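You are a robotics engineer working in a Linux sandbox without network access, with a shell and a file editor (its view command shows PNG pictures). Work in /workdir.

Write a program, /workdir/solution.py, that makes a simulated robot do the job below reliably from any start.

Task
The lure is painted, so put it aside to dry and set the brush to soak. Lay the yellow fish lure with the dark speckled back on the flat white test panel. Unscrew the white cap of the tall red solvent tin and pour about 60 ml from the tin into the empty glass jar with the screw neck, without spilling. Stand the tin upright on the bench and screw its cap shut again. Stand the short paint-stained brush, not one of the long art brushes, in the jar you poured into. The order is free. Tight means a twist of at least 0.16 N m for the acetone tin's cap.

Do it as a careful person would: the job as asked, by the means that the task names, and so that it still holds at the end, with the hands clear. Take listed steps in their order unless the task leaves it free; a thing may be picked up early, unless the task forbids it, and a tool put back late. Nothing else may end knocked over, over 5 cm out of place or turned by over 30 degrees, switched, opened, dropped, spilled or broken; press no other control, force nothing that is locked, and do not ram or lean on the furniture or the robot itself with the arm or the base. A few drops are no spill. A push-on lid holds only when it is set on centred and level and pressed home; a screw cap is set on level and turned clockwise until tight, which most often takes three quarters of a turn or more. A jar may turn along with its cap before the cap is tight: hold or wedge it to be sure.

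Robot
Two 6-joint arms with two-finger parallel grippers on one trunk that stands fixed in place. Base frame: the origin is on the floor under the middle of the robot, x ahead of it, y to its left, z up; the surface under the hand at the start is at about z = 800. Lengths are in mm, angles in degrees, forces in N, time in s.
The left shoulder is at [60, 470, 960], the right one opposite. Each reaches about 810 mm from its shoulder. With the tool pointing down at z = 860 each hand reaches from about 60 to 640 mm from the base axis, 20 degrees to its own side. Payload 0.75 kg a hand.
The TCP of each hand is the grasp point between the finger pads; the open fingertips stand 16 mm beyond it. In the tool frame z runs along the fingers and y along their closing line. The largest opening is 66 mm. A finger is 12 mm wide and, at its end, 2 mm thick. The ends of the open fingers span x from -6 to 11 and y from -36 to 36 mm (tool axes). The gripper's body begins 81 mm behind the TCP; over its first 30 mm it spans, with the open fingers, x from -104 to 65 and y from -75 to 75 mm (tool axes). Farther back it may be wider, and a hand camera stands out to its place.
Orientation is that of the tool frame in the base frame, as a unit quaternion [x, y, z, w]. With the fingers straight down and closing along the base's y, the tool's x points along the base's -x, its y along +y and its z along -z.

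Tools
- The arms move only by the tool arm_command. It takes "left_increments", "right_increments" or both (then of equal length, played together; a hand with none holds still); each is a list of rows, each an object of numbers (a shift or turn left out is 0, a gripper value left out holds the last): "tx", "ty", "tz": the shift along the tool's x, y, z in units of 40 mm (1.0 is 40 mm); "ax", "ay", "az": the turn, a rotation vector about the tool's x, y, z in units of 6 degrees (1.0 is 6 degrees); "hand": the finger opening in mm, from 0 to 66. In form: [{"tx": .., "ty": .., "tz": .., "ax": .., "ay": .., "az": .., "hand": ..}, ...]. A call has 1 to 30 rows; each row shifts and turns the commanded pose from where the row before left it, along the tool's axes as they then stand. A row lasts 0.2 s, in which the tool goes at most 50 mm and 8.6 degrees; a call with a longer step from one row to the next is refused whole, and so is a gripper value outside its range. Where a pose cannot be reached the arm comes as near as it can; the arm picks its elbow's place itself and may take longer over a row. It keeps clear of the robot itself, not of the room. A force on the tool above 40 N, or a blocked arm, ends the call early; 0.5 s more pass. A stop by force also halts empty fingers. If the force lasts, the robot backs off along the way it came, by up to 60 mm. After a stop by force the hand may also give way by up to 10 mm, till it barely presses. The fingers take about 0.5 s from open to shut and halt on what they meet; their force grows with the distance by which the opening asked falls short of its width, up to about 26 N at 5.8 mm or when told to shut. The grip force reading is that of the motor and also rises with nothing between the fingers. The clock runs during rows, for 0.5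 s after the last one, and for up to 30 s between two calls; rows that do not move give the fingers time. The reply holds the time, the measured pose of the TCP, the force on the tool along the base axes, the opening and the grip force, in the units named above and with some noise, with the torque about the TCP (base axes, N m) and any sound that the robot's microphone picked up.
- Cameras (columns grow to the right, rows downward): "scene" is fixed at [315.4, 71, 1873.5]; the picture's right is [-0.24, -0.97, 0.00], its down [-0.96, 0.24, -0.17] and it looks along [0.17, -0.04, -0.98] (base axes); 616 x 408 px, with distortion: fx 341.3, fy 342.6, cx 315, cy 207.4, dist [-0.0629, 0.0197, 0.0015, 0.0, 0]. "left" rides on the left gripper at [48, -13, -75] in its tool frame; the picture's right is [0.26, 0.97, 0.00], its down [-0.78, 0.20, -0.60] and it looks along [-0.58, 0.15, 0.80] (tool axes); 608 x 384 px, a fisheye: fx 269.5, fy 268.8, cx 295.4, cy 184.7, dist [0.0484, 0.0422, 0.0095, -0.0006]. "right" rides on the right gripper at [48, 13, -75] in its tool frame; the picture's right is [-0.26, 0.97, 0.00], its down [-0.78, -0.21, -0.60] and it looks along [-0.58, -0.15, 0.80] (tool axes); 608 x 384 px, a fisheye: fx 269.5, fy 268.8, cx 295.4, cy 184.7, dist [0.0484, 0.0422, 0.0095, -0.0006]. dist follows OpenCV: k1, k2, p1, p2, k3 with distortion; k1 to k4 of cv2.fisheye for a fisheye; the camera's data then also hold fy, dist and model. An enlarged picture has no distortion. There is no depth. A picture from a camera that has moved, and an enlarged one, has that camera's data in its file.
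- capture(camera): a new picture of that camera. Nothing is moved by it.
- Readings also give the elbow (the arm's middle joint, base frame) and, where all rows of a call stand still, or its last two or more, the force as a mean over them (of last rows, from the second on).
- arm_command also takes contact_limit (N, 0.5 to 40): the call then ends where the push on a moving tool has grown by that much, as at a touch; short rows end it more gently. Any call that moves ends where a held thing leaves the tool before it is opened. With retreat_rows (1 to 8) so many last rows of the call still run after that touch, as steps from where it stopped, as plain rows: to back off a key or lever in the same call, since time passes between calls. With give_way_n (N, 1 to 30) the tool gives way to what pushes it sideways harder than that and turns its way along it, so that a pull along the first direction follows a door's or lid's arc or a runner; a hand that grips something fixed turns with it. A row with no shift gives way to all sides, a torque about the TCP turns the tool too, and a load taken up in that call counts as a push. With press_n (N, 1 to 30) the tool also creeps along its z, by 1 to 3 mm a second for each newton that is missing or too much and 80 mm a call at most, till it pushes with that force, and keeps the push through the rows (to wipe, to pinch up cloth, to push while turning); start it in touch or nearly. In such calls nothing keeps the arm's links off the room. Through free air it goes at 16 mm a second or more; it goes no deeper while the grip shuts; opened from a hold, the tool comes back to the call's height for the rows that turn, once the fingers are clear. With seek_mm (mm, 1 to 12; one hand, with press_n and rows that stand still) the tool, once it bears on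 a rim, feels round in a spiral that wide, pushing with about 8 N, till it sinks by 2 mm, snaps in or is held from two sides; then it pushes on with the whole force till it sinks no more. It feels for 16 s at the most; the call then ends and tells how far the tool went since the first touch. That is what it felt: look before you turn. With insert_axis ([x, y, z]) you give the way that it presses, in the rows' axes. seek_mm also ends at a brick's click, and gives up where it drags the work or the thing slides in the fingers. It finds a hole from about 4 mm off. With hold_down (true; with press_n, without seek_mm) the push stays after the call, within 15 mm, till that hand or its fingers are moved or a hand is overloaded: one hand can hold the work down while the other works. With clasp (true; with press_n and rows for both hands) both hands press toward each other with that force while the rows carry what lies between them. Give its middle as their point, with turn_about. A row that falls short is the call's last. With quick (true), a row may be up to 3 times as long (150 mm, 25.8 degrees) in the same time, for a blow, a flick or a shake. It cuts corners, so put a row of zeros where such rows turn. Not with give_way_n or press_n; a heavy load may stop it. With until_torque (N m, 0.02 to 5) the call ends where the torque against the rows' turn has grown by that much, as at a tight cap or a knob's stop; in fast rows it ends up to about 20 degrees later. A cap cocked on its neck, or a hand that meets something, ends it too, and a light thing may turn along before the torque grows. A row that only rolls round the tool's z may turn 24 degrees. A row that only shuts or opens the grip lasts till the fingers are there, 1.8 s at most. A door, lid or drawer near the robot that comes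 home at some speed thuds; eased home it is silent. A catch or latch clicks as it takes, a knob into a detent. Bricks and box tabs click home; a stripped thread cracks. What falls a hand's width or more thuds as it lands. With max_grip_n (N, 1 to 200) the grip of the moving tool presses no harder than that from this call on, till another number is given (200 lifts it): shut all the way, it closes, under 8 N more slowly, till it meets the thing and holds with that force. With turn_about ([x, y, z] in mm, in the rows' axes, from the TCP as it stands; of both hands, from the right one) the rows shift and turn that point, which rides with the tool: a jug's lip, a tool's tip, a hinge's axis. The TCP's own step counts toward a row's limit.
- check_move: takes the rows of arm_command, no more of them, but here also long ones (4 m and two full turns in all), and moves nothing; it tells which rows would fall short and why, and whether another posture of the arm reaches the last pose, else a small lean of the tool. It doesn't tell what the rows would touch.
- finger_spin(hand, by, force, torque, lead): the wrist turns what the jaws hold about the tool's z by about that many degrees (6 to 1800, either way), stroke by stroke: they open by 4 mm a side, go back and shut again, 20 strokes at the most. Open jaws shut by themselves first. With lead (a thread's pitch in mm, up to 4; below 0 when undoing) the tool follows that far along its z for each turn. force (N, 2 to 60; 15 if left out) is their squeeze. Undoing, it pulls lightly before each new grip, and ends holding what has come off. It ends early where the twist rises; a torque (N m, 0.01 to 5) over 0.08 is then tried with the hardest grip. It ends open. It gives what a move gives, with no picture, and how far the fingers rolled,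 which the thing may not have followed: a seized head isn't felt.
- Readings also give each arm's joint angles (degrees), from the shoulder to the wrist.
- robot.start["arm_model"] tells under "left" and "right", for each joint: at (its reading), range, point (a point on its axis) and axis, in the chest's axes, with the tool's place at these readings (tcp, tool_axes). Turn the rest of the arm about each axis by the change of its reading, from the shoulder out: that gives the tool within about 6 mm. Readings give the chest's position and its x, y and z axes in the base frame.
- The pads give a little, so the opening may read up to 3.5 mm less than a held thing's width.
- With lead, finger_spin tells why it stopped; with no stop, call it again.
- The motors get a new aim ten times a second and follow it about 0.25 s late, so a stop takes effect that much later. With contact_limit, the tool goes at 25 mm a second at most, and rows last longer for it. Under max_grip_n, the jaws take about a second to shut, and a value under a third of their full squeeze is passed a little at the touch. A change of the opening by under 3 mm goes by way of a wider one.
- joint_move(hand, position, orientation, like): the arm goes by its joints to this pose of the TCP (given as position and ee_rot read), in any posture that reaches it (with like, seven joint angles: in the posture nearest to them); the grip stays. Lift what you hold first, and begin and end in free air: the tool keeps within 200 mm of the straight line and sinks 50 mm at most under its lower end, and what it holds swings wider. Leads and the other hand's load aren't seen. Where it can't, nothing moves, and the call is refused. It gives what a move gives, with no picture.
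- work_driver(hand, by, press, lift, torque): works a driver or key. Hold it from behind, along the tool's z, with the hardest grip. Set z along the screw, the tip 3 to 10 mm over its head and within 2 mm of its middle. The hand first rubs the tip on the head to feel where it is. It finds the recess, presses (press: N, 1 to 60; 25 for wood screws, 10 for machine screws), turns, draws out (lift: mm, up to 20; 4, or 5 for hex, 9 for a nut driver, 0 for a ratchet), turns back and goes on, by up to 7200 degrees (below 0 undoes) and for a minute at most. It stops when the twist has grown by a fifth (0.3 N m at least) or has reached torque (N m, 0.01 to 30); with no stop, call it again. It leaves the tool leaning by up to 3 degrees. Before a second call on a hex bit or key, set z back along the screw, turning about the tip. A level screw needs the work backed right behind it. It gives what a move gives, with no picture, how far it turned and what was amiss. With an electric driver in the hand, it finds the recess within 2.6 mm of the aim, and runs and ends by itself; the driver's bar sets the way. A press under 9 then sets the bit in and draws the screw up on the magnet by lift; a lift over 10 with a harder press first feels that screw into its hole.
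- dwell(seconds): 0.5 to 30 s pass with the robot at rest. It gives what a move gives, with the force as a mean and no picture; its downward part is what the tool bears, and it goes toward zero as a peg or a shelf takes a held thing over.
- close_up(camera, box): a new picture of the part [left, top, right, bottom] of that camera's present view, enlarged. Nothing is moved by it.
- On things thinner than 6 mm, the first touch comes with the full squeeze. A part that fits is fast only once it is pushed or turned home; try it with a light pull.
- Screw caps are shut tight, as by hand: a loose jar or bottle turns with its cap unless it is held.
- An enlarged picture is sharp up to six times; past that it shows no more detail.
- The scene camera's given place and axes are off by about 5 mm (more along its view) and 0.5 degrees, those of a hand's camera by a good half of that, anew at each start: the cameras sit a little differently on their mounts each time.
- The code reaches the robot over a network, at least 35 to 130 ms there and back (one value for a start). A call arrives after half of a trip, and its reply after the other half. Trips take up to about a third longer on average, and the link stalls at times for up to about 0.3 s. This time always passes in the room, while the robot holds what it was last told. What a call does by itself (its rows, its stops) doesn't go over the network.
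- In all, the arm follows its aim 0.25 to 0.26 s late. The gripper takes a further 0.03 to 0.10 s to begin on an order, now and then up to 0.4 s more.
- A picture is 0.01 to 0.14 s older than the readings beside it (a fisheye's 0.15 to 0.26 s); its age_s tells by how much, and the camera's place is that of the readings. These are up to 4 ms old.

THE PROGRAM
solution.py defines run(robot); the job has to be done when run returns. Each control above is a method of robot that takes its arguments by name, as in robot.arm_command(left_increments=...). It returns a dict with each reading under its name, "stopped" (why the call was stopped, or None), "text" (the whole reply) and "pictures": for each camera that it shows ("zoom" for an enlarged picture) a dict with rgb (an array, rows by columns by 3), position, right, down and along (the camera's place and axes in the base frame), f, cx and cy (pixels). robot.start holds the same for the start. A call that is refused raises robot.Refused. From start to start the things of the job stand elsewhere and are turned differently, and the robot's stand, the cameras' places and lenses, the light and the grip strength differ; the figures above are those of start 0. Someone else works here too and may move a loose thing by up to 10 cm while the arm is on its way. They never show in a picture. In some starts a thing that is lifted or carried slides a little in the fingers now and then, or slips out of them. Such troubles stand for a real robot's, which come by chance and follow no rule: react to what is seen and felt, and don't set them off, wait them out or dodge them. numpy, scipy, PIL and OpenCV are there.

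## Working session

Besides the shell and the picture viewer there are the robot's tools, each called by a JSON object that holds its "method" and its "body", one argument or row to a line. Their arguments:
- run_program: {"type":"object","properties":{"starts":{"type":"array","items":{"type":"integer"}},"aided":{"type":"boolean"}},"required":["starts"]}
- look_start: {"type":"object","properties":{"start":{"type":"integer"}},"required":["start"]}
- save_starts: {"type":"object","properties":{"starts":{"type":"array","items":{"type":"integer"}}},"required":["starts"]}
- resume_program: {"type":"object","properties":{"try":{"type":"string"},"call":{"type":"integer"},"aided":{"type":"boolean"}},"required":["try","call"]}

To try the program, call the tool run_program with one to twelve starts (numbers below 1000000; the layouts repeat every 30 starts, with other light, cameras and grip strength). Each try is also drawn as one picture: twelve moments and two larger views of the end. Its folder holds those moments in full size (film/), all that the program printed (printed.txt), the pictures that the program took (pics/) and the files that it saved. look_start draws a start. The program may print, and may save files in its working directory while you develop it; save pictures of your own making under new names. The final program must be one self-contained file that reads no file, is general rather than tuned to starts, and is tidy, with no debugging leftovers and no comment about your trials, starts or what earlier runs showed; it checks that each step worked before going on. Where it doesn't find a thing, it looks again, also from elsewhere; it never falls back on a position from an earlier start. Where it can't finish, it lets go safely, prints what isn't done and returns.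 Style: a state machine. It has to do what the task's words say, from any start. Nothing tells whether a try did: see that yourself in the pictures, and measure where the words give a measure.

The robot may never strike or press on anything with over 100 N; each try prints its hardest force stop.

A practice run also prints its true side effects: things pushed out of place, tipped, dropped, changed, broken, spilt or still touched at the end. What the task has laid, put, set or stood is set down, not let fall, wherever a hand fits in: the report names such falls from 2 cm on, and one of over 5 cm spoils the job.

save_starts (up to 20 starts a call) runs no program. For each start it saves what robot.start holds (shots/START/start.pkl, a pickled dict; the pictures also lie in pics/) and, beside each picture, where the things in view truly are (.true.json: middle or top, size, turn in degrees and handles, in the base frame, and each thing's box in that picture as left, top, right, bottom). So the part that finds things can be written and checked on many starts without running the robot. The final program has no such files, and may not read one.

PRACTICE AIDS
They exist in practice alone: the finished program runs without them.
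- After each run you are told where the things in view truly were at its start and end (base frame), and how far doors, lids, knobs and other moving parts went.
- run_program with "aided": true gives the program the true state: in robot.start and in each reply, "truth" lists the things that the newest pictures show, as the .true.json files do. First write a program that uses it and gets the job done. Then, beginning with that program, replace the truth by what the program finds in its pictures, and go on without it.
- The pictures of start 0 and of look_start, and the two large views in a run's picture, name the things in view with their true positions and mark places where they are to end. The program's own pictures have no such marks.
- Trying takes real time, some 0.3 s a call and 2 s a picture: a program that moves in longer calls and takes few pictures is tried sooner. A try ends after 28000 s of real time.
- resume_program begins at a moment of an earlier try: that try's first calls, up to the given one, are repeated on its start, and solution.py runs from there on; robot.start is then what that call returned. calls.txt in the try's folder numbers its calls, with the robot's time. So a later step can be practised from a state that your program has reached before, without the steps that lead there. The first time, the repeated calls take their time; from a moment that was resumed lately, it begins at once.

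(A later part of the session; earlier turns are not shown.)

```bash
cd /workdir && python3 dev/sm.py 026
```

```text
13 done 5 ml 26@87 31@88 44@89 52@90 55@90 59@90 61@86 | lure [-7, -3, 12] cap [0, 0, 79] tilt 0 brush [11, 2, 10] 71
     TROUBLE seat_cap the cap has not found the neck
     TROUBLE seat_cap the cap has not found the neck
14 done 3 ml 7@85 24@87 36@88 49@89 60@90 58@85 | lure [-2, 10, 12] cap [-8, 111, -10] tilt 90 brush [-140, 152, -18] 90
     49 SLID lure [7, 2, 0] t2
     98 SLID tin [-4, -4, -3] t4
     158 SLID cap [39, 141, -151] t90
     TROUBLE tighten the left hand has not got the cap
     TROUBLE uncap the left hand has not got the cap
     178 MOVED tin [-17, -55, -60, 74, 57]
     TROUBLE take_tin there is no way to take hold of the tin
     TROUBLE take_tin there is no way to take hold of the tin
     TROUBLE take_tin there is no way to take hold of the tin
     TROUBLE take_tin there is no way to take hold of the tin
     TROUBLE take_tin there is no way to take hold of the tin
     TROUBLE take_tin there is no way to take hold of the tin
     292 MOVED tin [8, 12, 0, -5, 0]
     TROUBLE pick_brush the right hand has not got the brush
15 done 4 ml 24@87 31@88 44@89 52@90 58@90 57@86 | lure [8, -2, 12] cap [0, 0, 79] tilt 0 brush [-44, 115, -47] 9
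     157 SLID cap [6, -3, -4] t0
     TROUBLE pick_brush the right hand has not got the brush
     TROUBLE pick_brush the right hand has not got the brush
     TROUBLE pick_brush the right hand has not got the brush
     TROUBLE pick_brush the right hand has not got the brush
     TROUBLE pick_brush the right hand has not got the brush
     TROUBLE pick_brush the right hand has not got the brush
     TROUBLE pick_brush the right hand has not got the brush
16 done 5 ml 23@87 35@88 49@89 56@89 62@90 64@86 | lure [11, -3, 12] cap [0, 0, 79] tilt 0 brush [0, -5, 13] 90
     204 MOVED brush [27, 88, 0, 1, 9]
     TROUBLE pick_brush the right hand has not got the brush
18 done 5 ml 20@87 31@89 50@90 48@86 58@91 66@87 | lure [7, -4, 12] cap [0, 0, 79] tilt 0 brush [-1, 2, 13] 90
     49 SLID lure [-4, -4, 3] t3
     95 SLID cap [5, -5, 0] t0
     97 SLID tin [-7, -2, 0] t1
     143 SLID cap [6, 2, -8] t0
     150 SLID cap [-8, 4, 1] t0
     179 SLID cap [3, -13, 0] t5
     180 SLID cap [-7, 12, -1] t5
19 done 5 ml 25@87 36@87 46@89 54@89 67@89 58@86 | lure [9, -3, 12] cap [0, 0, 79] tilt 0 brush [3, 1, 13] 90
     100 SLID cap [-9, 0, 0] t0
     103 SLID cap [7, 3, -2] t47
     148 SLID cap [-11, -2, 2] t0
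     157 SLID cap [9, 1, -1] t0
20 done 5 ml 24@87 33@88 46@89 56@90 56@86 | lure [4, -10, 25] cap [0, 0, 79] tilt 0 brush [0, 1, 13] 90
     178 SLID cap [1, -2, 6] t0
     204 MOVED brush [4, -76, 0, -3, 16]
     TROUBLE pick_brush the right hand has not got the brush
21 done 5 ml 22@87 32@88 44@90 53@90 60@90 57@86 | lure [10, -1, 12] cap [0, 0, 79] tilt 0 brush [1, 2, 13] 90
     114 SLID tin [6, -1, 2] t68
22 done 4 ml 19@87 36@89 44@89 51@89 57@90 56@86 | lure [6, 2, 12] cap [0, 0, 79] tilt 0 brush [-213, -220, -47] 18
     208 FORCE pick_brush/clasp/grip 43
     TROUBLE leave_brush the brush does not show in the jar
     TROUBLE pick_brush the brush is nowhere to be seen
     TROUBLE pick_brush the brush is nowhere to be seen
     TROUBLE pick_brush the brush is nowhere to be seen
     TROUBLE pick_brush the brush is nowhere to be seen
     TROUBLE pick_brush the brush is nowhere to be seen
     TROUBLE pick_brush the brush is nowhere to be seen
23 done 5 ml 18@87 39@88 48@89 51@89 61@90 58@85 | lure [-11, 4, 12] cap [0, 0, 79] tilt 0 brush [2, 1, 13] 90
     99 SLID cap [3, -1, -6] t0
     103 SLID cap [-6, 0, 1] t65
24 done 5 ml 20@87 34@88 44@90 52@90 59@90 58@86 | lure [1, -1, 12] cap [0, 0, 79] tilt 0 brush [1, 6, 13] 90
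     111 SLID tin [5, -3, 3] t68
     227 MOVED brush [53, -60, 0, 4, 9]
     TROUBLE pick_brush the right hand has not got the brush
25 done 5 ml 18@87 35@88 45@89 54@90 61@90 58@85 | lure [10, 4, 12] cap [0, 0, 79] tilt 0 brush [9, 8, 10] 72
     49 SLID lure [4, 5, -1] t5
     103 SLID cap [6, 3, -1] t51
     148 SLID cap [-9, 1, 0] t3
     150 SLID tin [-4, -5, -3] t2
     157 SLID cap [7, -3, 1] t1
```

```bash
cd /workdir && wc -l src/*.py && cat src/40_job.py
```

```text
  248 src/00_geometry.py
  184 src/10_rig.py
  181 src/15_vision.py
   50 src/16_gauge.py
  251 src/20_arm.py
  146 src/30_space.py
  702 src/40_job.py
 1762 total
# ---------------------------------------------------------------- the job

SEARCHED = (190, -540), (800, 580)      # the part of the bench that the hands can reach
WOUND = 166.0                           # how far the wrist rolls either way
THREAD = 3.7                            # pitch of the cap's thread
PORTION = 60.0                          # ml to pour
CAP_TOP, LIP = np.array([[0.0, 0, 175], [0, -12, 172]])     # in the tin's frame

# Half the size and the height of what shows from above, and the least scores (see Match)
# at which a thing counts as found anywhere and as still in its place.
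Kind = namedtuple("Kind", "half top whole part")
KINDS = {
    "lure": Kind(90, 10, 0.52, 0.8), "panel": Kind(65, 4, 0.55, 0.85), "brush": Kind(60, 3, 0.57, 0.5),
    "tin": Kind(45, 175, 0.55, 0.85), "jar": Kind(40, 100, 0.2, 0.86),
}


def square(centre, half, *heights):
    return np.array([[centre[0] + x, centre[1] + y, z] for x in (-half, half) for y in (-half, half) for z in heights])


def backed(T, by):
    """The tool pose drawn back level, away from where the fingers point."""
    return shifted(T, -by * unit(at_height(T[:3, 2], 0)))


def pouring(jar, yaw, tilt):
    """The tin's pose, tipped to the right of the heading yaw, with its lip just over the jar's middle."""
    s, c = np.sin(np.radians(tilt)), np.cos(np.radians(tilt))
    height = 110 + 26 * c + 13 * s + max(0, 36 - 26 * s + 13 * c) * c / s
    axes = rot([0, 0, yaw]) @ rot([tilt, 0, 0])
    return pose(jar + 2 * heading(yaw - 90) + height * UP - axes @ LIP, axes)


class Bench:
    """What every step needs: the arms, the cameras and the places of the things."""

    def __init__(self, robot):
        self.link = Link(robot)
        chest = np.array(robot.start["chest position"])
        self.rig = Rig({side: Chain(robot.start["arm_model"][side], chest) for side in ("left", "right")})
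        arms = {side: Arm(self.link, self.rig, side) for side in ("left", "right")}
        self.left, self.right = arms["left"], arms["right"]
        self.eyes, self.space = Eyes(self.link, self.rig, arms), Space(arms)
        self.things = self.space.things
        self.missed = {}        # where a thing was looked for in vain
        self.overview = None    # the bench as it looked at first
        self.done = set()

    def park(self, arm):
        """Takes the arm out of the scene camera's view."""
        q = arm.solve(pose([230, -560 * arm.chain.sign, 1110], aim(0, 90)))
        q[5] = np.clip(arm.q[5], -WOUND, WOUND)
        if abs(arm.q - q).max() > 8:
            self.space.go(arm, q)

    def survey(self):
        """Enlarged pictures of the whole work area from the scene camera."""
        views = [self.eyes.look("scene")]
        for y in (-400, -130, 140, 410):
            views.append(self.eyes.zoom("scene", square([640, y], 140, BENCH)))
            views.append(self.eyes.zoom("scene", square([360, y], 145, BENCH, BENCH + 140 * (abs(y) < 200))))
        return [view for view in views if view]

    def from_above(self, name, reach=25):
        """An enlarged picture of the place where a thing should be."""
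        kind = KINDS[name]
        view = self.eyes.zoom("scene", square(self.things[name][:3, 3], kind.half + reach, BENCH + kind.top))
        return Sight(view or self.eyes.look("scene"))

    def sights(self, name):
        """Ever wider looks for a thing: where it was, all over the bench, then with the hand cameras."""
        if name in self.things:
            centre = self.things[name][:2, 3]
            for reach in (25, 120):
                yield self.from_above(name, reach), centre - reach, centre + reach
        yield Sight(*self.survey()), *SEARCHED
        for arm in (self.left, self.right):
            if arm.held != "tin":
                for x, y in ((380, 280), (330, 100)):
                    point = [x, -y * arm.chain.sign, 1050]
                    self.space.go(arm, arm.solve(pose(point, aim(arm.facing(point), 85))))
                    yield Sight(self.eyes.look(arm.side)), *SEARCHED

    def spot(self, name, sight, low, high):
        """Whether the thing shows between two corners; notes its pose."""
        matches = sight.search(name, low, high)
        found = bool(matches) and matches[0].whole > KINDS[name].whole
        if found:
            self.things[name] = matches[0].T
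        return found

    def locate(self, name):
        if not any(self.spot(name, *look) for look in self.sights(name)):
            raise Trouble(f"the {name} is nowhere to be seen")
        return self.things[name]

    def shows(self, name, sight):
        """Whether at least a part of the thing shows in its place; refines its pose."""
        look, turn = LOOKS[name]
        match = sight.fit(look, self.things[name], [12, 12, 0, 0, 0, 6 * bool(turn)], steps=13)
        if match.part > KINDS[name].part:
            self.things[name] = match.T
        return match.part > KINDS[name].part

    def miss(self, name):
        """A thing does not show in its place. If it proved to be unmoved the last time, it is just hidden."""
        before, self.missed[name] = self.missed.get(name), self.things[name]
        if before is None or gap(before, self.things[name])[0] > 10:
            raise Trouble(f"the {name} is not where it was")

    def confirm(self, name, sight):
        if not self.shows(name, sight):
            self.miss(name)
        return self.things[name]

    def cluttered(self, point):
        """The share of the surroundings of a point that did not look like the bare bench."""
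        bare = self.overview.sample(grid(np.arange(330, 480, 10), np.arange(-400, 400, 20), BENCH))[0]
        offsets = np.linspace(-40, 40, 9)
        colours = self.overview.sample(grid(point[0] + offsets, point[1] + offsets, BENCH))[0] - np.median(bare, (0, 1))
        return np.mean((abs(colours @ BLUE) > 0.2) | (abs(colours @ RED) > 0.12) | (colours @ BRIGHT < -0.7))

    def clasp(self, arm, name, T, least, most):
        """Shuts the hand on the thing at the pose T and checks the width."""
        opening = arm.width
        if not least < arm.grip(0) < most:
            arm.grip(opening)
            raise Trouble(f"the {arm.side} hand has not got the {name}")
        arm.held, arm.hold, arm.firm = name, inverse(arm.T) @ T, 0.7 * least
        self.things.pop(name, None)

    def release(self, arm, opening):
        name, T = arm.held, arm.load
        if arm.holding():
            arm.ease()
        arm.grip(opening)
        arm.held = None
        if name in KINDS:
            self.things[name] = flat(T[:3, 3], bearing(T[:3, 0]))

    def put_down(self, arm):
        """Lowers a load that can't be brought to its place onto a free spot of the bench."""
        def spots():
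            for point in grid(np.arange(300, 461, 40), np.arange(-320, 321, 40), BENCH).reshape(-1, 3):
                cost = 200 * self.cluttered(point) + norm(point - arm.load[:3, 3]) / 50
                for yaw in range(0, 360, 45):
                    T = flat(point, yaw, BENCH + 19 * (arm.held == "cap")) @ inverse(arm.hold)
                    yield cost + self.space.strain(arm, [shifted(T, 70 * UP), T], opening=60), T

        T = cheapest(spots(), f"put down the {arm.held}")
        self.space.go(arm, arm.solve(shifted(T, 70 * UP)))
        arm.sink(shifted(T, 6 * UP))
        arm.touch(1.5, 13)

    def withdraw(self, arm):
        """Empties the hand and parks the arm."""
        if arm.holding():
            self.put_down(arm)
        if arm.held:
            self.release(arm, arm.width + 20)
        self.park(arm)

    def take_stock(self, views):
        self.overview = Sight(*(self.eyes.place("scene", view) for view in views))
        for name in KINDS:
            self.spot(name, self.overview, *SEARCHED)
        for index, match in enumerate(self.overview.search("cup", *SEARCHED, count=6)):
            if match.whole > 0.5:
                self.things[f"cup {index}"] = match.T

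    def calibrate(self):
        """Maps the bench, and learns the arms' errors from how the hand cameras see it."""
        for arm in (self.left, self.right):
            self.park(arm)
        views = self.survey()
        self.rig.map = BenchMap(views)
        self.take_stock(views)
        for arm in (self.left, self.right):
            matched = 0
            for y, z, yaw, pitch, roll in [(250, 1050, 0, 85, 0), (100, 1070, -35, 50, -100), (100, 1070, 35, 50, 100),
                                           (100, 1070, 0, 60, 160), (50, 1090, 0, 25, 90)]:
                point = [400, -y * arm.chain.sign, z]
                self.space.go(arm, arm.solve(pose(point, aim(arm.facing(point) + yaw, pitch, roll))))
                matched += self.eyes.look(arm.side).marks > 0
            self.park(arm)
            if matched < 3:
                raise Trouble(f"the {arm.side} camera's pictures do not match the bench")
        self.take_stock(views)
        return "find_lure"


class LureSteps(Bench):
    """The left hand lays the lure on the panel."""

    def lure_places(self, hold):
        """Tool poses that lay the lure's centre of mass on the panel's middle, with their costs."""
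        panel = self.things["panel"]
        for turn in range(0, 360, 12):
            T = panel @ twist([0, 0, 4, 0, 0, turn]) @ pose([8, 0, 0]) @ inverse(hold)
            cost = self.space.strain(self.left, [shifted(T, 70 * UP), T], ignore=("lure", "panel"),
                                     opening=60, load=("lure", hold))
            yield cost + 8 * np.sin(np.radians(turn)) ** 2, T

    def lure_grips(self, lure):
        """Tool poses in the lure's frame that take it round its body, with their costs."""
        for pitch in (90, 78, 66, 54, 44):
            for yaw, roll in ((0, 0), (180, 0), (0, 180), (180, 180))[:2 if pitch == 90 else 4]:
                axes = aim(yaw, pitch, roll)
                grip = pose([-13, 2, 9] - 10 * axes[:, 2], axes)
                T = lure @ grip
                cost = self.space.strain(self.left, [shifted(T, 100 * UP), T], ignore=("lure", "panel"), opening=64)
                if cost < np.inf:
                    placing = min(option[0] for option in self.lure_places(inverse(grip)))
                    yield cost + placing + (90 - pitch) / 4, grip

    def find_lure(self):
        """Finds the lure and the panel, and sees whether the one lies on the other."""
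        self.withdraw(self.left)
        lure = self.locate("lure")
        if "panel" not in self.things or not self.shows("panel", self.from_above("panel")):
            self.locate("panel")
        if norm(apply(inverse(self.things["panel"]) @ lure, [-8, 0, 0])) > 20:
            return "pick_lure"
        self.done.add("lure")
        return "take_tin"

    def pick_lure(self):
        arm, lure = self.left, self.things["lure"]
        grip = cheapest(self.lure_grips(lure), "pick up the lure")
        arm.grip(64)
        self.space.go(arm, arm.solve(shifted(lure @ grip, 100 * UP)))
        lure = self.confirm("lure", Sight(self.eyes.look("left")))
        arm.sink(shifted(lure @ grip, 22 * UP))
        self.confirm("lure", Sight(self.eyes.look("left", learn=False)))
        arm.move(lure @ grip, speed=40)
        self.clasp(arm, "lure", lure, 30, 46)
        arm.move(shifted(arm.T, 70 * UP), speed=70)
        return "lay_lure"

    def lay_lure(self):
        arm = self.left
        arm.check_hold()
        T = cheapest(self.lure_places(arm.hold), "lay down the lure")
        self.space.go(arm, arm.solve(shifted(T, 70 * UP)))
        arm.check_hold()
        arm.sink(shifted(T, 12 * UP))
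        arm.move(shifted(T, -1.5 * UP), speed=30)
        self.release(arm, 58)
        arm.move(shifted(T, 70 * UP), speed=70)
        return "find_lure"


class TinSteps(Bench):
    """The right hand takes, stands and leaves the tin."""

    stands = ()     # a spot where the tin has stood safely

    def cap_is_off(self):
        tin = self.right.load if self.right.held else self.things["tin"]
        return self.left.holding() and norm(apply(inverse(tin), self.left.load[:3, 3]) - CAP_TOP) > 25

    def cap_strain(self, foot):
        axes = aim(self.left.facing(foot), 90)
        return self.space.strain(self.left, [pose(foot + z * UP, axes) for z in (235, 174)], ignore=("tin",))

    def tin_grip(self, foot, turn=0, pitch=8, height=85):
        """A tool pose that holds the tin standing at foot, with the cost of reaching in from the side."""
        T = pose(foot + height * UP, aim(self.right.facing(foot) + turn, pitch)) @ pose([0, 0, 6])
        cost = self.space.strain(self.right, [backed(T, 90), backed(T, 45), T], ignore=("tin",), opening=66,
                                 load=(None, None))
        return cost + turn ** 2 / 100, T

    def work_spots(self):
        """Tool poses that stand the held tin where both hands can work on it, with their costs."""
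        arm = self.right
        spots = [(foot, 200 * self.cluttered(foot))
                 for foot in grid(np.arange(300, 441, 20), np.arange(0, 241, 20), BENCH).reshape(-1, 3)]
        for foot, cost in spots + [(foot, 0) for foot in self.stands]:
            cost += self.cap_strain(foot) + norm(foot - arm.load[:3, 3]) / 50
            if cost < np.inf:
                T = flat(foot, arm.facing(foot)) @ inverse(arm.hold)
                yield cost + self.space.strain(arm, [T], opening=66) + self.tin_grip(foot)[0], T

    def ground_tin(self):
        """Carries the tin to a work spot and presses it lightly onto the bench."""
        arm = self.right
        T = cheapest(self.work_spots(), "stand the tin")
        self.space.carry(arm, shifted(T, 18 * UP), T[2, 3] + 22)
        arm.check_hold()
        arm.nudge(shifted(T, 8 * UP))
        arm.touch(3, 22)
        self.stands = [(T @ arm.hold)[:3, 3]]

    def let_go_of_tin(self):
        arm = self.right
        if arm.holding() and arm.load[2, 3] > BENCH + 6:
            self.ground_tin()
        if arm.held:
            self.release(arm, 66)
        if "tin" in self.things and norm((self.things["tin"] - arm.T)[:2, 3]) < 70 and arm.T[2, 3] < BENCH + 180:
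            arm.move(backed(arm.T, 85), speed=60)
        self.park(arm)

    def tin_ahead(self, tin):
        """The standing tin's pose as the right camera sees it."""
        view = self.eyes.look("right")
        look = tin_side_look(apply(inverse(tin), view.eye))
        look = look[view.holds(view.project(apply(tin, look[:, 2])))]
        match = Sight(view).fit(look, tin, [12, 15, 0, 0, 0, 0], steps=13) if len(look) > 20 else Match(tin, 0, 0)
        if match.whole > 0.35:
            return match.T
        self.miss("tin")
        return tin

    def take_tin(self):
        """Takes the tin from the side; where things are in the way, it first moves it with a steep grip."""
< truncated lines 327-387 >
...uld be")
        return match.T[:3, 3]

    def grip_cap(self, wrist, lean):
        """Takes a fresh, centred grip on the cap, with the wrist rolled that far; gives its height."""
        arm = self.left
        self.right.check_hold()
        top = apply(self.right.load, CAP_TOP + 2 * UP)
        self.release(arm, 50)
        if norm(arm.T[:3, 3] - top) < 20:
            top = at_height(arm.T[:3, 3], min(arm.T[2, 3] + 2, top[2] + 5))
            arm.move(pose(top + 6 * UP, arm.T), speed=40)
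            arm.roll(arm.chain.sign * (wrist - arm.q[5]), 22)
            arm.follow([], rest=1)
        else:
            self.space.go(arm, arm.solve(self.over_cap(top + 45 * UP, wrist)))
            top = self.cap_top(top, 14)
            arm.move(self.over_cap(top + 7 * UP, wrist), speed=50, rest=1)
        top = self.cap_top(top, 7)
        arm.settle(self.over_cap(top - UP, wrist), 2, 5)
        self.clasp(arm, "cap", flat(top, bearing(arm.T[:3, 0]), top[2]), 26, 33)
        arm.ease(lean)
        return top[2] - BENCH

    def uncap(self):
        """Undoes the cap stroke by stroke, till it follows a light pull."""
        arm = self.left
        for stroke in range(6):
            if self.cap_is_off():
                return "seat_cap" if "pour" in self.done else "pour"
            self.grip_cap(-WOUND, 0.7)
            if not arm.roll(-2 * WOUND, 8.4, THREAD) and (stroke or self.screwed < 300):
                arm.move(shifted(arm.T, 14 * UP), speed=25)
                if apply(inverse(self.right.load), arm.load[:3, 3])[2] > CAP_TOP[2] + 12:
                    arm.move(shifted(arm.T, 40 * UP), speed=50)
        raise Trouble("the cap does not come off")

    def seat_cap(self):
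        """Sets the held cap onto the neck, down to the start of the thread."""
        arm, tin = self.left, self.right.load
        arm.check_hold()
        self.right.check_hold()
        self.space.go(arm, arm.solve(self.over_cap(apply(tin, [0, 0, 222]), WOUND) @ pose([-24, 0, 0])))
        sight = Sight(self.eyes.look("left"))
        cap = sight.fit(np.vstack([edge(*circle(15.1, 0, 48)), edge(*circle(15.5, -19, 16, -60, 100))]),
                        arm.load, [5, 2, 6, 0, 10, 0], FINE, trust=0.12)
        neck = sight.fit(np.vstack([edge(*circle(11.5, 172, 36), -2 * BRIGHT), edge(*circle(26, 146, 36))]),
                         pose(tin[:3, 3]), [14, 14, 6, 0, 0, 0], FINE, 17, trust=0.03)
        if min(cap.part, neck.part) < 0.6:
            raise Trouble("the cap and the neck do not show")
        mouth = apply(inverse(arm.T) @ cap.T, [0, 0, -19])

        def seated():
            return apply(arm.T, mouth)[2] < neck.T[2, 3] + 167

        T = self.over_cap(apply(neck.T, [0, 0, 178]), WOUND) @ pose(-mouth)
        arm.sink(T, 40)
        arm.settle(T, 2, 1)
        arm.move(shifted(T, -18 * UP), speed=15)
        if not seated():
            arm.ease()
            arm.rows([{"tx": 0.0}] * 10, press_n=8, seek_mm=4)
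        arm.ease(-1.3)
        if not seated():
            arm.move(shifted(arm.T, 30 * UP), speed=40)
            raise Trouble("the cap has not found the neck")
        self.screwed = 0.0
        return "tighten"

    def tighten(self):
        """Turns the cap till it resists, and a fresh grip meets that twist again at once."""
        if self.cap_is_off():
            return "seat_cap"
        arm, met, height = self.left, False, np.inf
        for stroke in range(7):
            if stroke or not arm.holding():
                height = self.grip_cap(arm.q[5] if met and arm.q[5] > -100 else WOUND, -1)
            before = arm.q[5]
            stopped = arm.roll(40 if met else before + WOUND, 2 if met else 6, THREAD, until_torque=0.27)
            self.screwed += before - arm.q[5]
            again, met = met and before - arm.q[5] < 25, "torque" in (stopped or "")
            if again and met:
                if self.screwed < 240 or height > CAP_TOP[2] + 4.5:
                    print("The cap has jammed before it was down.")
                    return "uncap"
                self.done.add("cap")
                return "leave_tin"
        raise Trouble("the cap does not come tight")


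class PourSteps(TinSteps):
    """The right hand pours, while the left camera watches the level in the jar."""

    poured = 0.0
    way_back = ()   # tool poses that right the tin beside the jar

    def pour_ways(self, jar):
        """Headings of the pouring hand, each with its poses from upright to fully tipped, and their costs."""
        arm = self.right
        for turn in range(-60, 61, 6):
            yaw = arm.facing(jar) + turn
            tins = [flat(jar + 100 * heading(yaw + 90), yaw, BENCH + 30), shifted(pouring(jar, yaw, 60), 15 * UP),
                    pouring(jar, yaw, 70), pouring(jar, yaw, 100)]
            poses = [T @ inverse(arm.hold) for T in tins]
            poses.insert(1, between(poses[0], poses[1], 0.5))
            yield self.space.strain(arm, poses, ignore=("jar",)) + turn ** 2 / 150, (yaw, poses)

    def lookouts(self, jar, sweep):
        """Poses of the left hand whose camera sees the jar's floor from low down, with their costs."""
        arm = self.left
        bodies = [np.vstack(self.space.body(self.right, self.right.solve(T))) for T in sweep]
        for distance in (240, 300, 360, 420):
            for side in range(54, 150, 8):
                axes = aim(side + 180, 24)
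                eye = jar + distance * heading(side) + max(92, 0.27 * distance) * UP
                T = pose(eye - axes @ [48, -13, -75], axes)
                cost = self.space.strain(arm, [T])
                if cost < np.inf and apart(np.vstack(self.space.body(arm, arm.solve(T))), np.vstack(bodies)) > 25:
                    rays = np.linspace(jar + 30 * heading(side + np.array([-90, 0, 90])) + [[0], [25], [0]] * UP, eye, 16).reshape(-1, 3)
                    rays = np.pad(rays, ((0, 0), (0, 1)))
                    free = min(self.space.clearance(rays, ("jar", "brush", "panel")), apart(rays, np.vstack(bodies[2:])))
                    yield cost + 4 * max(0, 8 - free) + abs(distance - 300) / 30, T

    def check_aim(self, jar, yaw):
        """Sees from above that the jar still stands there, and how the tipped tin lies in the hand."""
        arm = self.right
        view = self.eyes.zoom("scene", square(jar + 55 * heading(yaw + 90), 110, BENCH + 120))
        sight = Sight(view or self.eyes.look("scene"))
        if norm(self.confirm("jar", sight)[:3, 3] - jar) > 5:
            raise Trouble("the jar has moved")
        look = tin_side_look(apply(inverse(arm.load), sight.eye))
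        match = sight.fit(look, arm.load, [18, 0, 30, 0, 14, 0], (2.5, 1.5, 0.8), 15, pivot=85 * UP)
        if match.whole > 0.35 and norm(apply(match.T, LIP) - apply(arm.load, LIP)) > 2.5:
            arm.hold = inverse(arm.T) @ match.T

    def tip(self, jar, yaw):
        """Tips the tin in small steps, and back again, till the settled level shows the portion."""
        arm = self.right

        def glance():
            view = self.eyes.zoom("left", square(jar, 42, BENCH - 16, BENCH + 64)) or self.eyes.look("left")
            return Sight(view), placed(arm.load, BALLS["tin"])

        def level(tilt, spin, rest):
            arm.move(pouring(jar, yaw, tilt) @ inverse(arm.hold), spin=spin, rest=rest)
            arm.check_hold()
            return max(gauge.read(*glance()), settled)

        self.eyes.look("left")
        gauge, tilt, gain, settled = Gauge(jar, *glance()), 60.0, 0.0, self.poured
        while settled < PORTION - 4:
            if tilt > 98:
                raise Trouble("the level in the jar does not rise")
            if self.poured < 5 or (gain < 1 and tilt < 80):
                self.check_aim(jar, yaw)
                tilt += np.clip((84 - tilt) / 3, 1.5, 8)
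            else:
                tilt += np.clip((PORTION - self.poured - gain) / 13, 0.3, 1.5)
            before, self.poured = self.poured, level(tilt, 5, 3)
            gain = max(0.0, self.poured - before)
            if self.poured + gain / 2 > PORTION:
                self.poured = settled = level(tilt - 4, 15, 7)
                gain = 0.0

    def pour(self):
        arm = self.right
        self.park(self.left)
        jar = self.locate("jar")[:3, 3]
        yaw, sweep = cheapest(self.pour_ways(jar), "pour into the jar")
        lookout = cheapest(self.lookouts(jar, sweep), "watch the jar")
        self.space.carry(arm, sweep[0], sweep[0][2, 3])
        self.space.go(self.left, self.left.solve(lookout))
        arm.check_hold()
        if norm(self.confirm("jar", self.from_above("jar"))[:3, 3] - jar) > 3:
            raise Trouble("the jar has moved")
        self.way_back = [sweep[3], sweep[2], sweep[0]]
        arm.move(sweep[2], spin=20, rest=1)
        self.tip(jar, yaw)
        self.done.add("pour")
        return "stand_tin"

    def stand_tin(self):
        arm = self.right
        arm.check_hold()
        if angle(arm.load[:3, 2], UP) > 20:
            arm.move(self.way_back[0], spin=12)
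            arm.move(*self.way_back[1:], spin=25)
        self.park(self.left)
        self.ground_tin()
        return "seat_cap" if "pour" in self.done else "pour"


class BrushSteps(Bench):
    """The right hand stands the brush in the jar, bristles down."""

    bare_jar = None     # the jar from above, without the brush

    def brush_places(self, hold):
        """Pairs of tool poses, with the bristles over the jar and on its floor, and their costs."""
        arm, jar = self.right, self.things["jar"][:3, 3]
        crook = angle(hold[:3, 0], [0, 0, 1])
        pitch = max(90 - crook, min(20, 106 - crook))
        for turn in range(-75, 76, 15):
            axes = aim(arm.facing(jar) + turn, pitch, 0 if hold[0, 0] > 0 else 180)
            middle, tip = apply(hold, [[0, 0, 3], [58.5, 0, 3]]) @ axes.T
            poses = pose(jar + 123 * UP - tip, axes), pose(jar + 8 * UP - at_height(middle, tip[2]), axes)
            cost = self.space.strain(arm, poses, ignore=("jar", "brush"), opening=20, load=("brush", hold))
            yield cost + max(0, 30 - pitch) + turn ** 2 / 500, poses

    def brush_grips(self, brush):
        """Tool poses in the brush's frame that pinch the end of its handle, with their costs."""
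        for pitch in (48, 56, 64, 72, 80, 90, 100):
            for roll in (0, 180):
                axes = aim(0, pitch, roll)
                grip = pose([-42, 0, 3] - 13.5 * axes[:, 2] - 2 * axes[:, 0], axes)
                T = brush @ grip
                cost = self.space.strain(self.right, [shifted(T, 70 * UP), T], ignore=("brush",), opening=30)
                if cost < np.inf:
                    yield cost + min(option[0] for option in self.brush_places(inverse(grip))), grip

    def find_jar(self):
        self.park(self.right)
        self.locate("jar")
        self.bare_jar = self.from_above("jar")
        return "soak_brush"

    def pick_brush(self):
        arm = self.right
        self.withdraw(arm)
        self.find_jar()
        brush = self.locate("brush")
        self.park(self.left)
        grip = cheapest(self.brush_grips(brush), "pick up the brush")
        arm.grip(30)
        self.space.go(arm, arm.solve(shifted(brush @ grip, 70 * UP)))
        brush = self.confirm("brush", Sight(self.eyes.look("right")))
        arm.sink(shifted(brush @ grip, 4 * UP))
        arm.touch(0.9, 13)
        arm.ease(0.7)
        self.clasp(arm, "brush", brush, 0.8, 9)
        arm.move(shifted(arm.T, 70 * UP), speed=60)
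        return "soak_brush"

    def soak_brush(self):
        arm = self.right
        if not arm.holding():
            return "pick_brush"
        above, inside = cheapest(self.brush_places(arm.hold), "bring the brush to the jar")
        self.space.go(arm, arm.solve(above))
        jar = self.things["jar"][:3, 3]
        if norm(self.confirm("jar", self.from_above("jar"))[:3, 3] - jar) > 5:
            raise Trouble("the jar has moved")
        arm.settle(above, 3)
        arm.check_hold()
        arm.move(inside, speed=50)
        return "leave_brush"

    def leave_brush(self):
        """Lets go of the brush, and looks from above for its dark handle in the jar."""
        arm, jar = self.right, self.things["jar"][:3, 3]
        arm.grip(18)
        arm.held = None
        arm.move(shifted(backed(arm.T, 25), 20 * UP), shifted(backed(arm.T, 30), 80 * UP), speed=50)
        self.park(arm)
        cells = grid(jar[0] + np.arange(-40, 40, 0.5), jar[1] + np.arange(-40, 40, 0.5), BENCH + 70)
        old, new = (sight.sample(cells)[0] @ np.float32(BRIGHT) for sight in (self.bare_jar, self.from_above("jar")))
        if np.sum(new - np.median(new) < cv2.erode(old, disc(3)) - np.median(old) - 0.2) < 100:
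            raise Trouble("the brush does not show in the jar")
        self.done.add("brush")
        return "let_go"


class Job(LureSteps, CapSteps, PourSteps, BrushSteps):
    """The state machine. Each state is a method that gives the next state."""

    # state: how often it may be entered, the state after trouble in it, the state when it is given up
    STATES = {
        "calibrate": (3, "calibrate", "let_go"),
        "find_lure": (6, "find_lure", "take_tin"),
        "pick_lure": (5, "find_lure", "take_tin"),
        "lay_lure": (5, "find_lure", "take_tin"),
        "take_tin": (7, "take_tin", "leave_tin"),
        "uncap": (5, "take_tin", "tighten"),
        "pour": (4, "stand_tin", "seat_cap"),
        "stand_tin": (6, "take_tin", "leave_tin"),
        "seat_cap": (7, "seat_cap", "leave_tin"),
        "tighten": (4, "uncap", "leave_tin"),
        "leave_tin": (2, "leave_tin", "pick_brush"),
        "pick_brush": (7, "pick_brush", "let_go"),
        "soak_brush": (10, "find_jar", "let_go"),
        "find_jar": (5, "find_jar", "let_go"),
        "leave_brush": (4, "pick_brush", "let_go"),
        "let_go": (2, "let_go", "end"),
    }
    GOALS = {
        "lure": "laying the lure on the panel", "pour": "pouring the solvent", "cap": "screwing the cap shut",
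        "tin": "standing the tin on the bench", "brush": "standing the brush in the jar",
    }

    def let_go(self):
        for arm in (self.left, self.right):
            self.withdraw(arm)
        return "end"

    def step(self, state):
        return getattr(self, state)()

    def work(self, state="calibrate"):
        visits = Counter()
        while state != "end":
            most, after_trouble, instead = self.STATES[state]
            visits[state] += 1
            try:
                state = self.step(state) if visits[state] <= most else instead
            except (Trouble, ArithmeticError, LookupError, ValueError, cv2.error) as trouble:
                print(f"{state}: {trouble}")
                state = after_trouble
        print(f"The jar holds about {self.poured:.0f} ml.")
        for goal, words in self.GOALS.items():
            if goal not in self.done:
                print(f"Not done: {words}.")


def run(robot):
    Job(robot).work()
```

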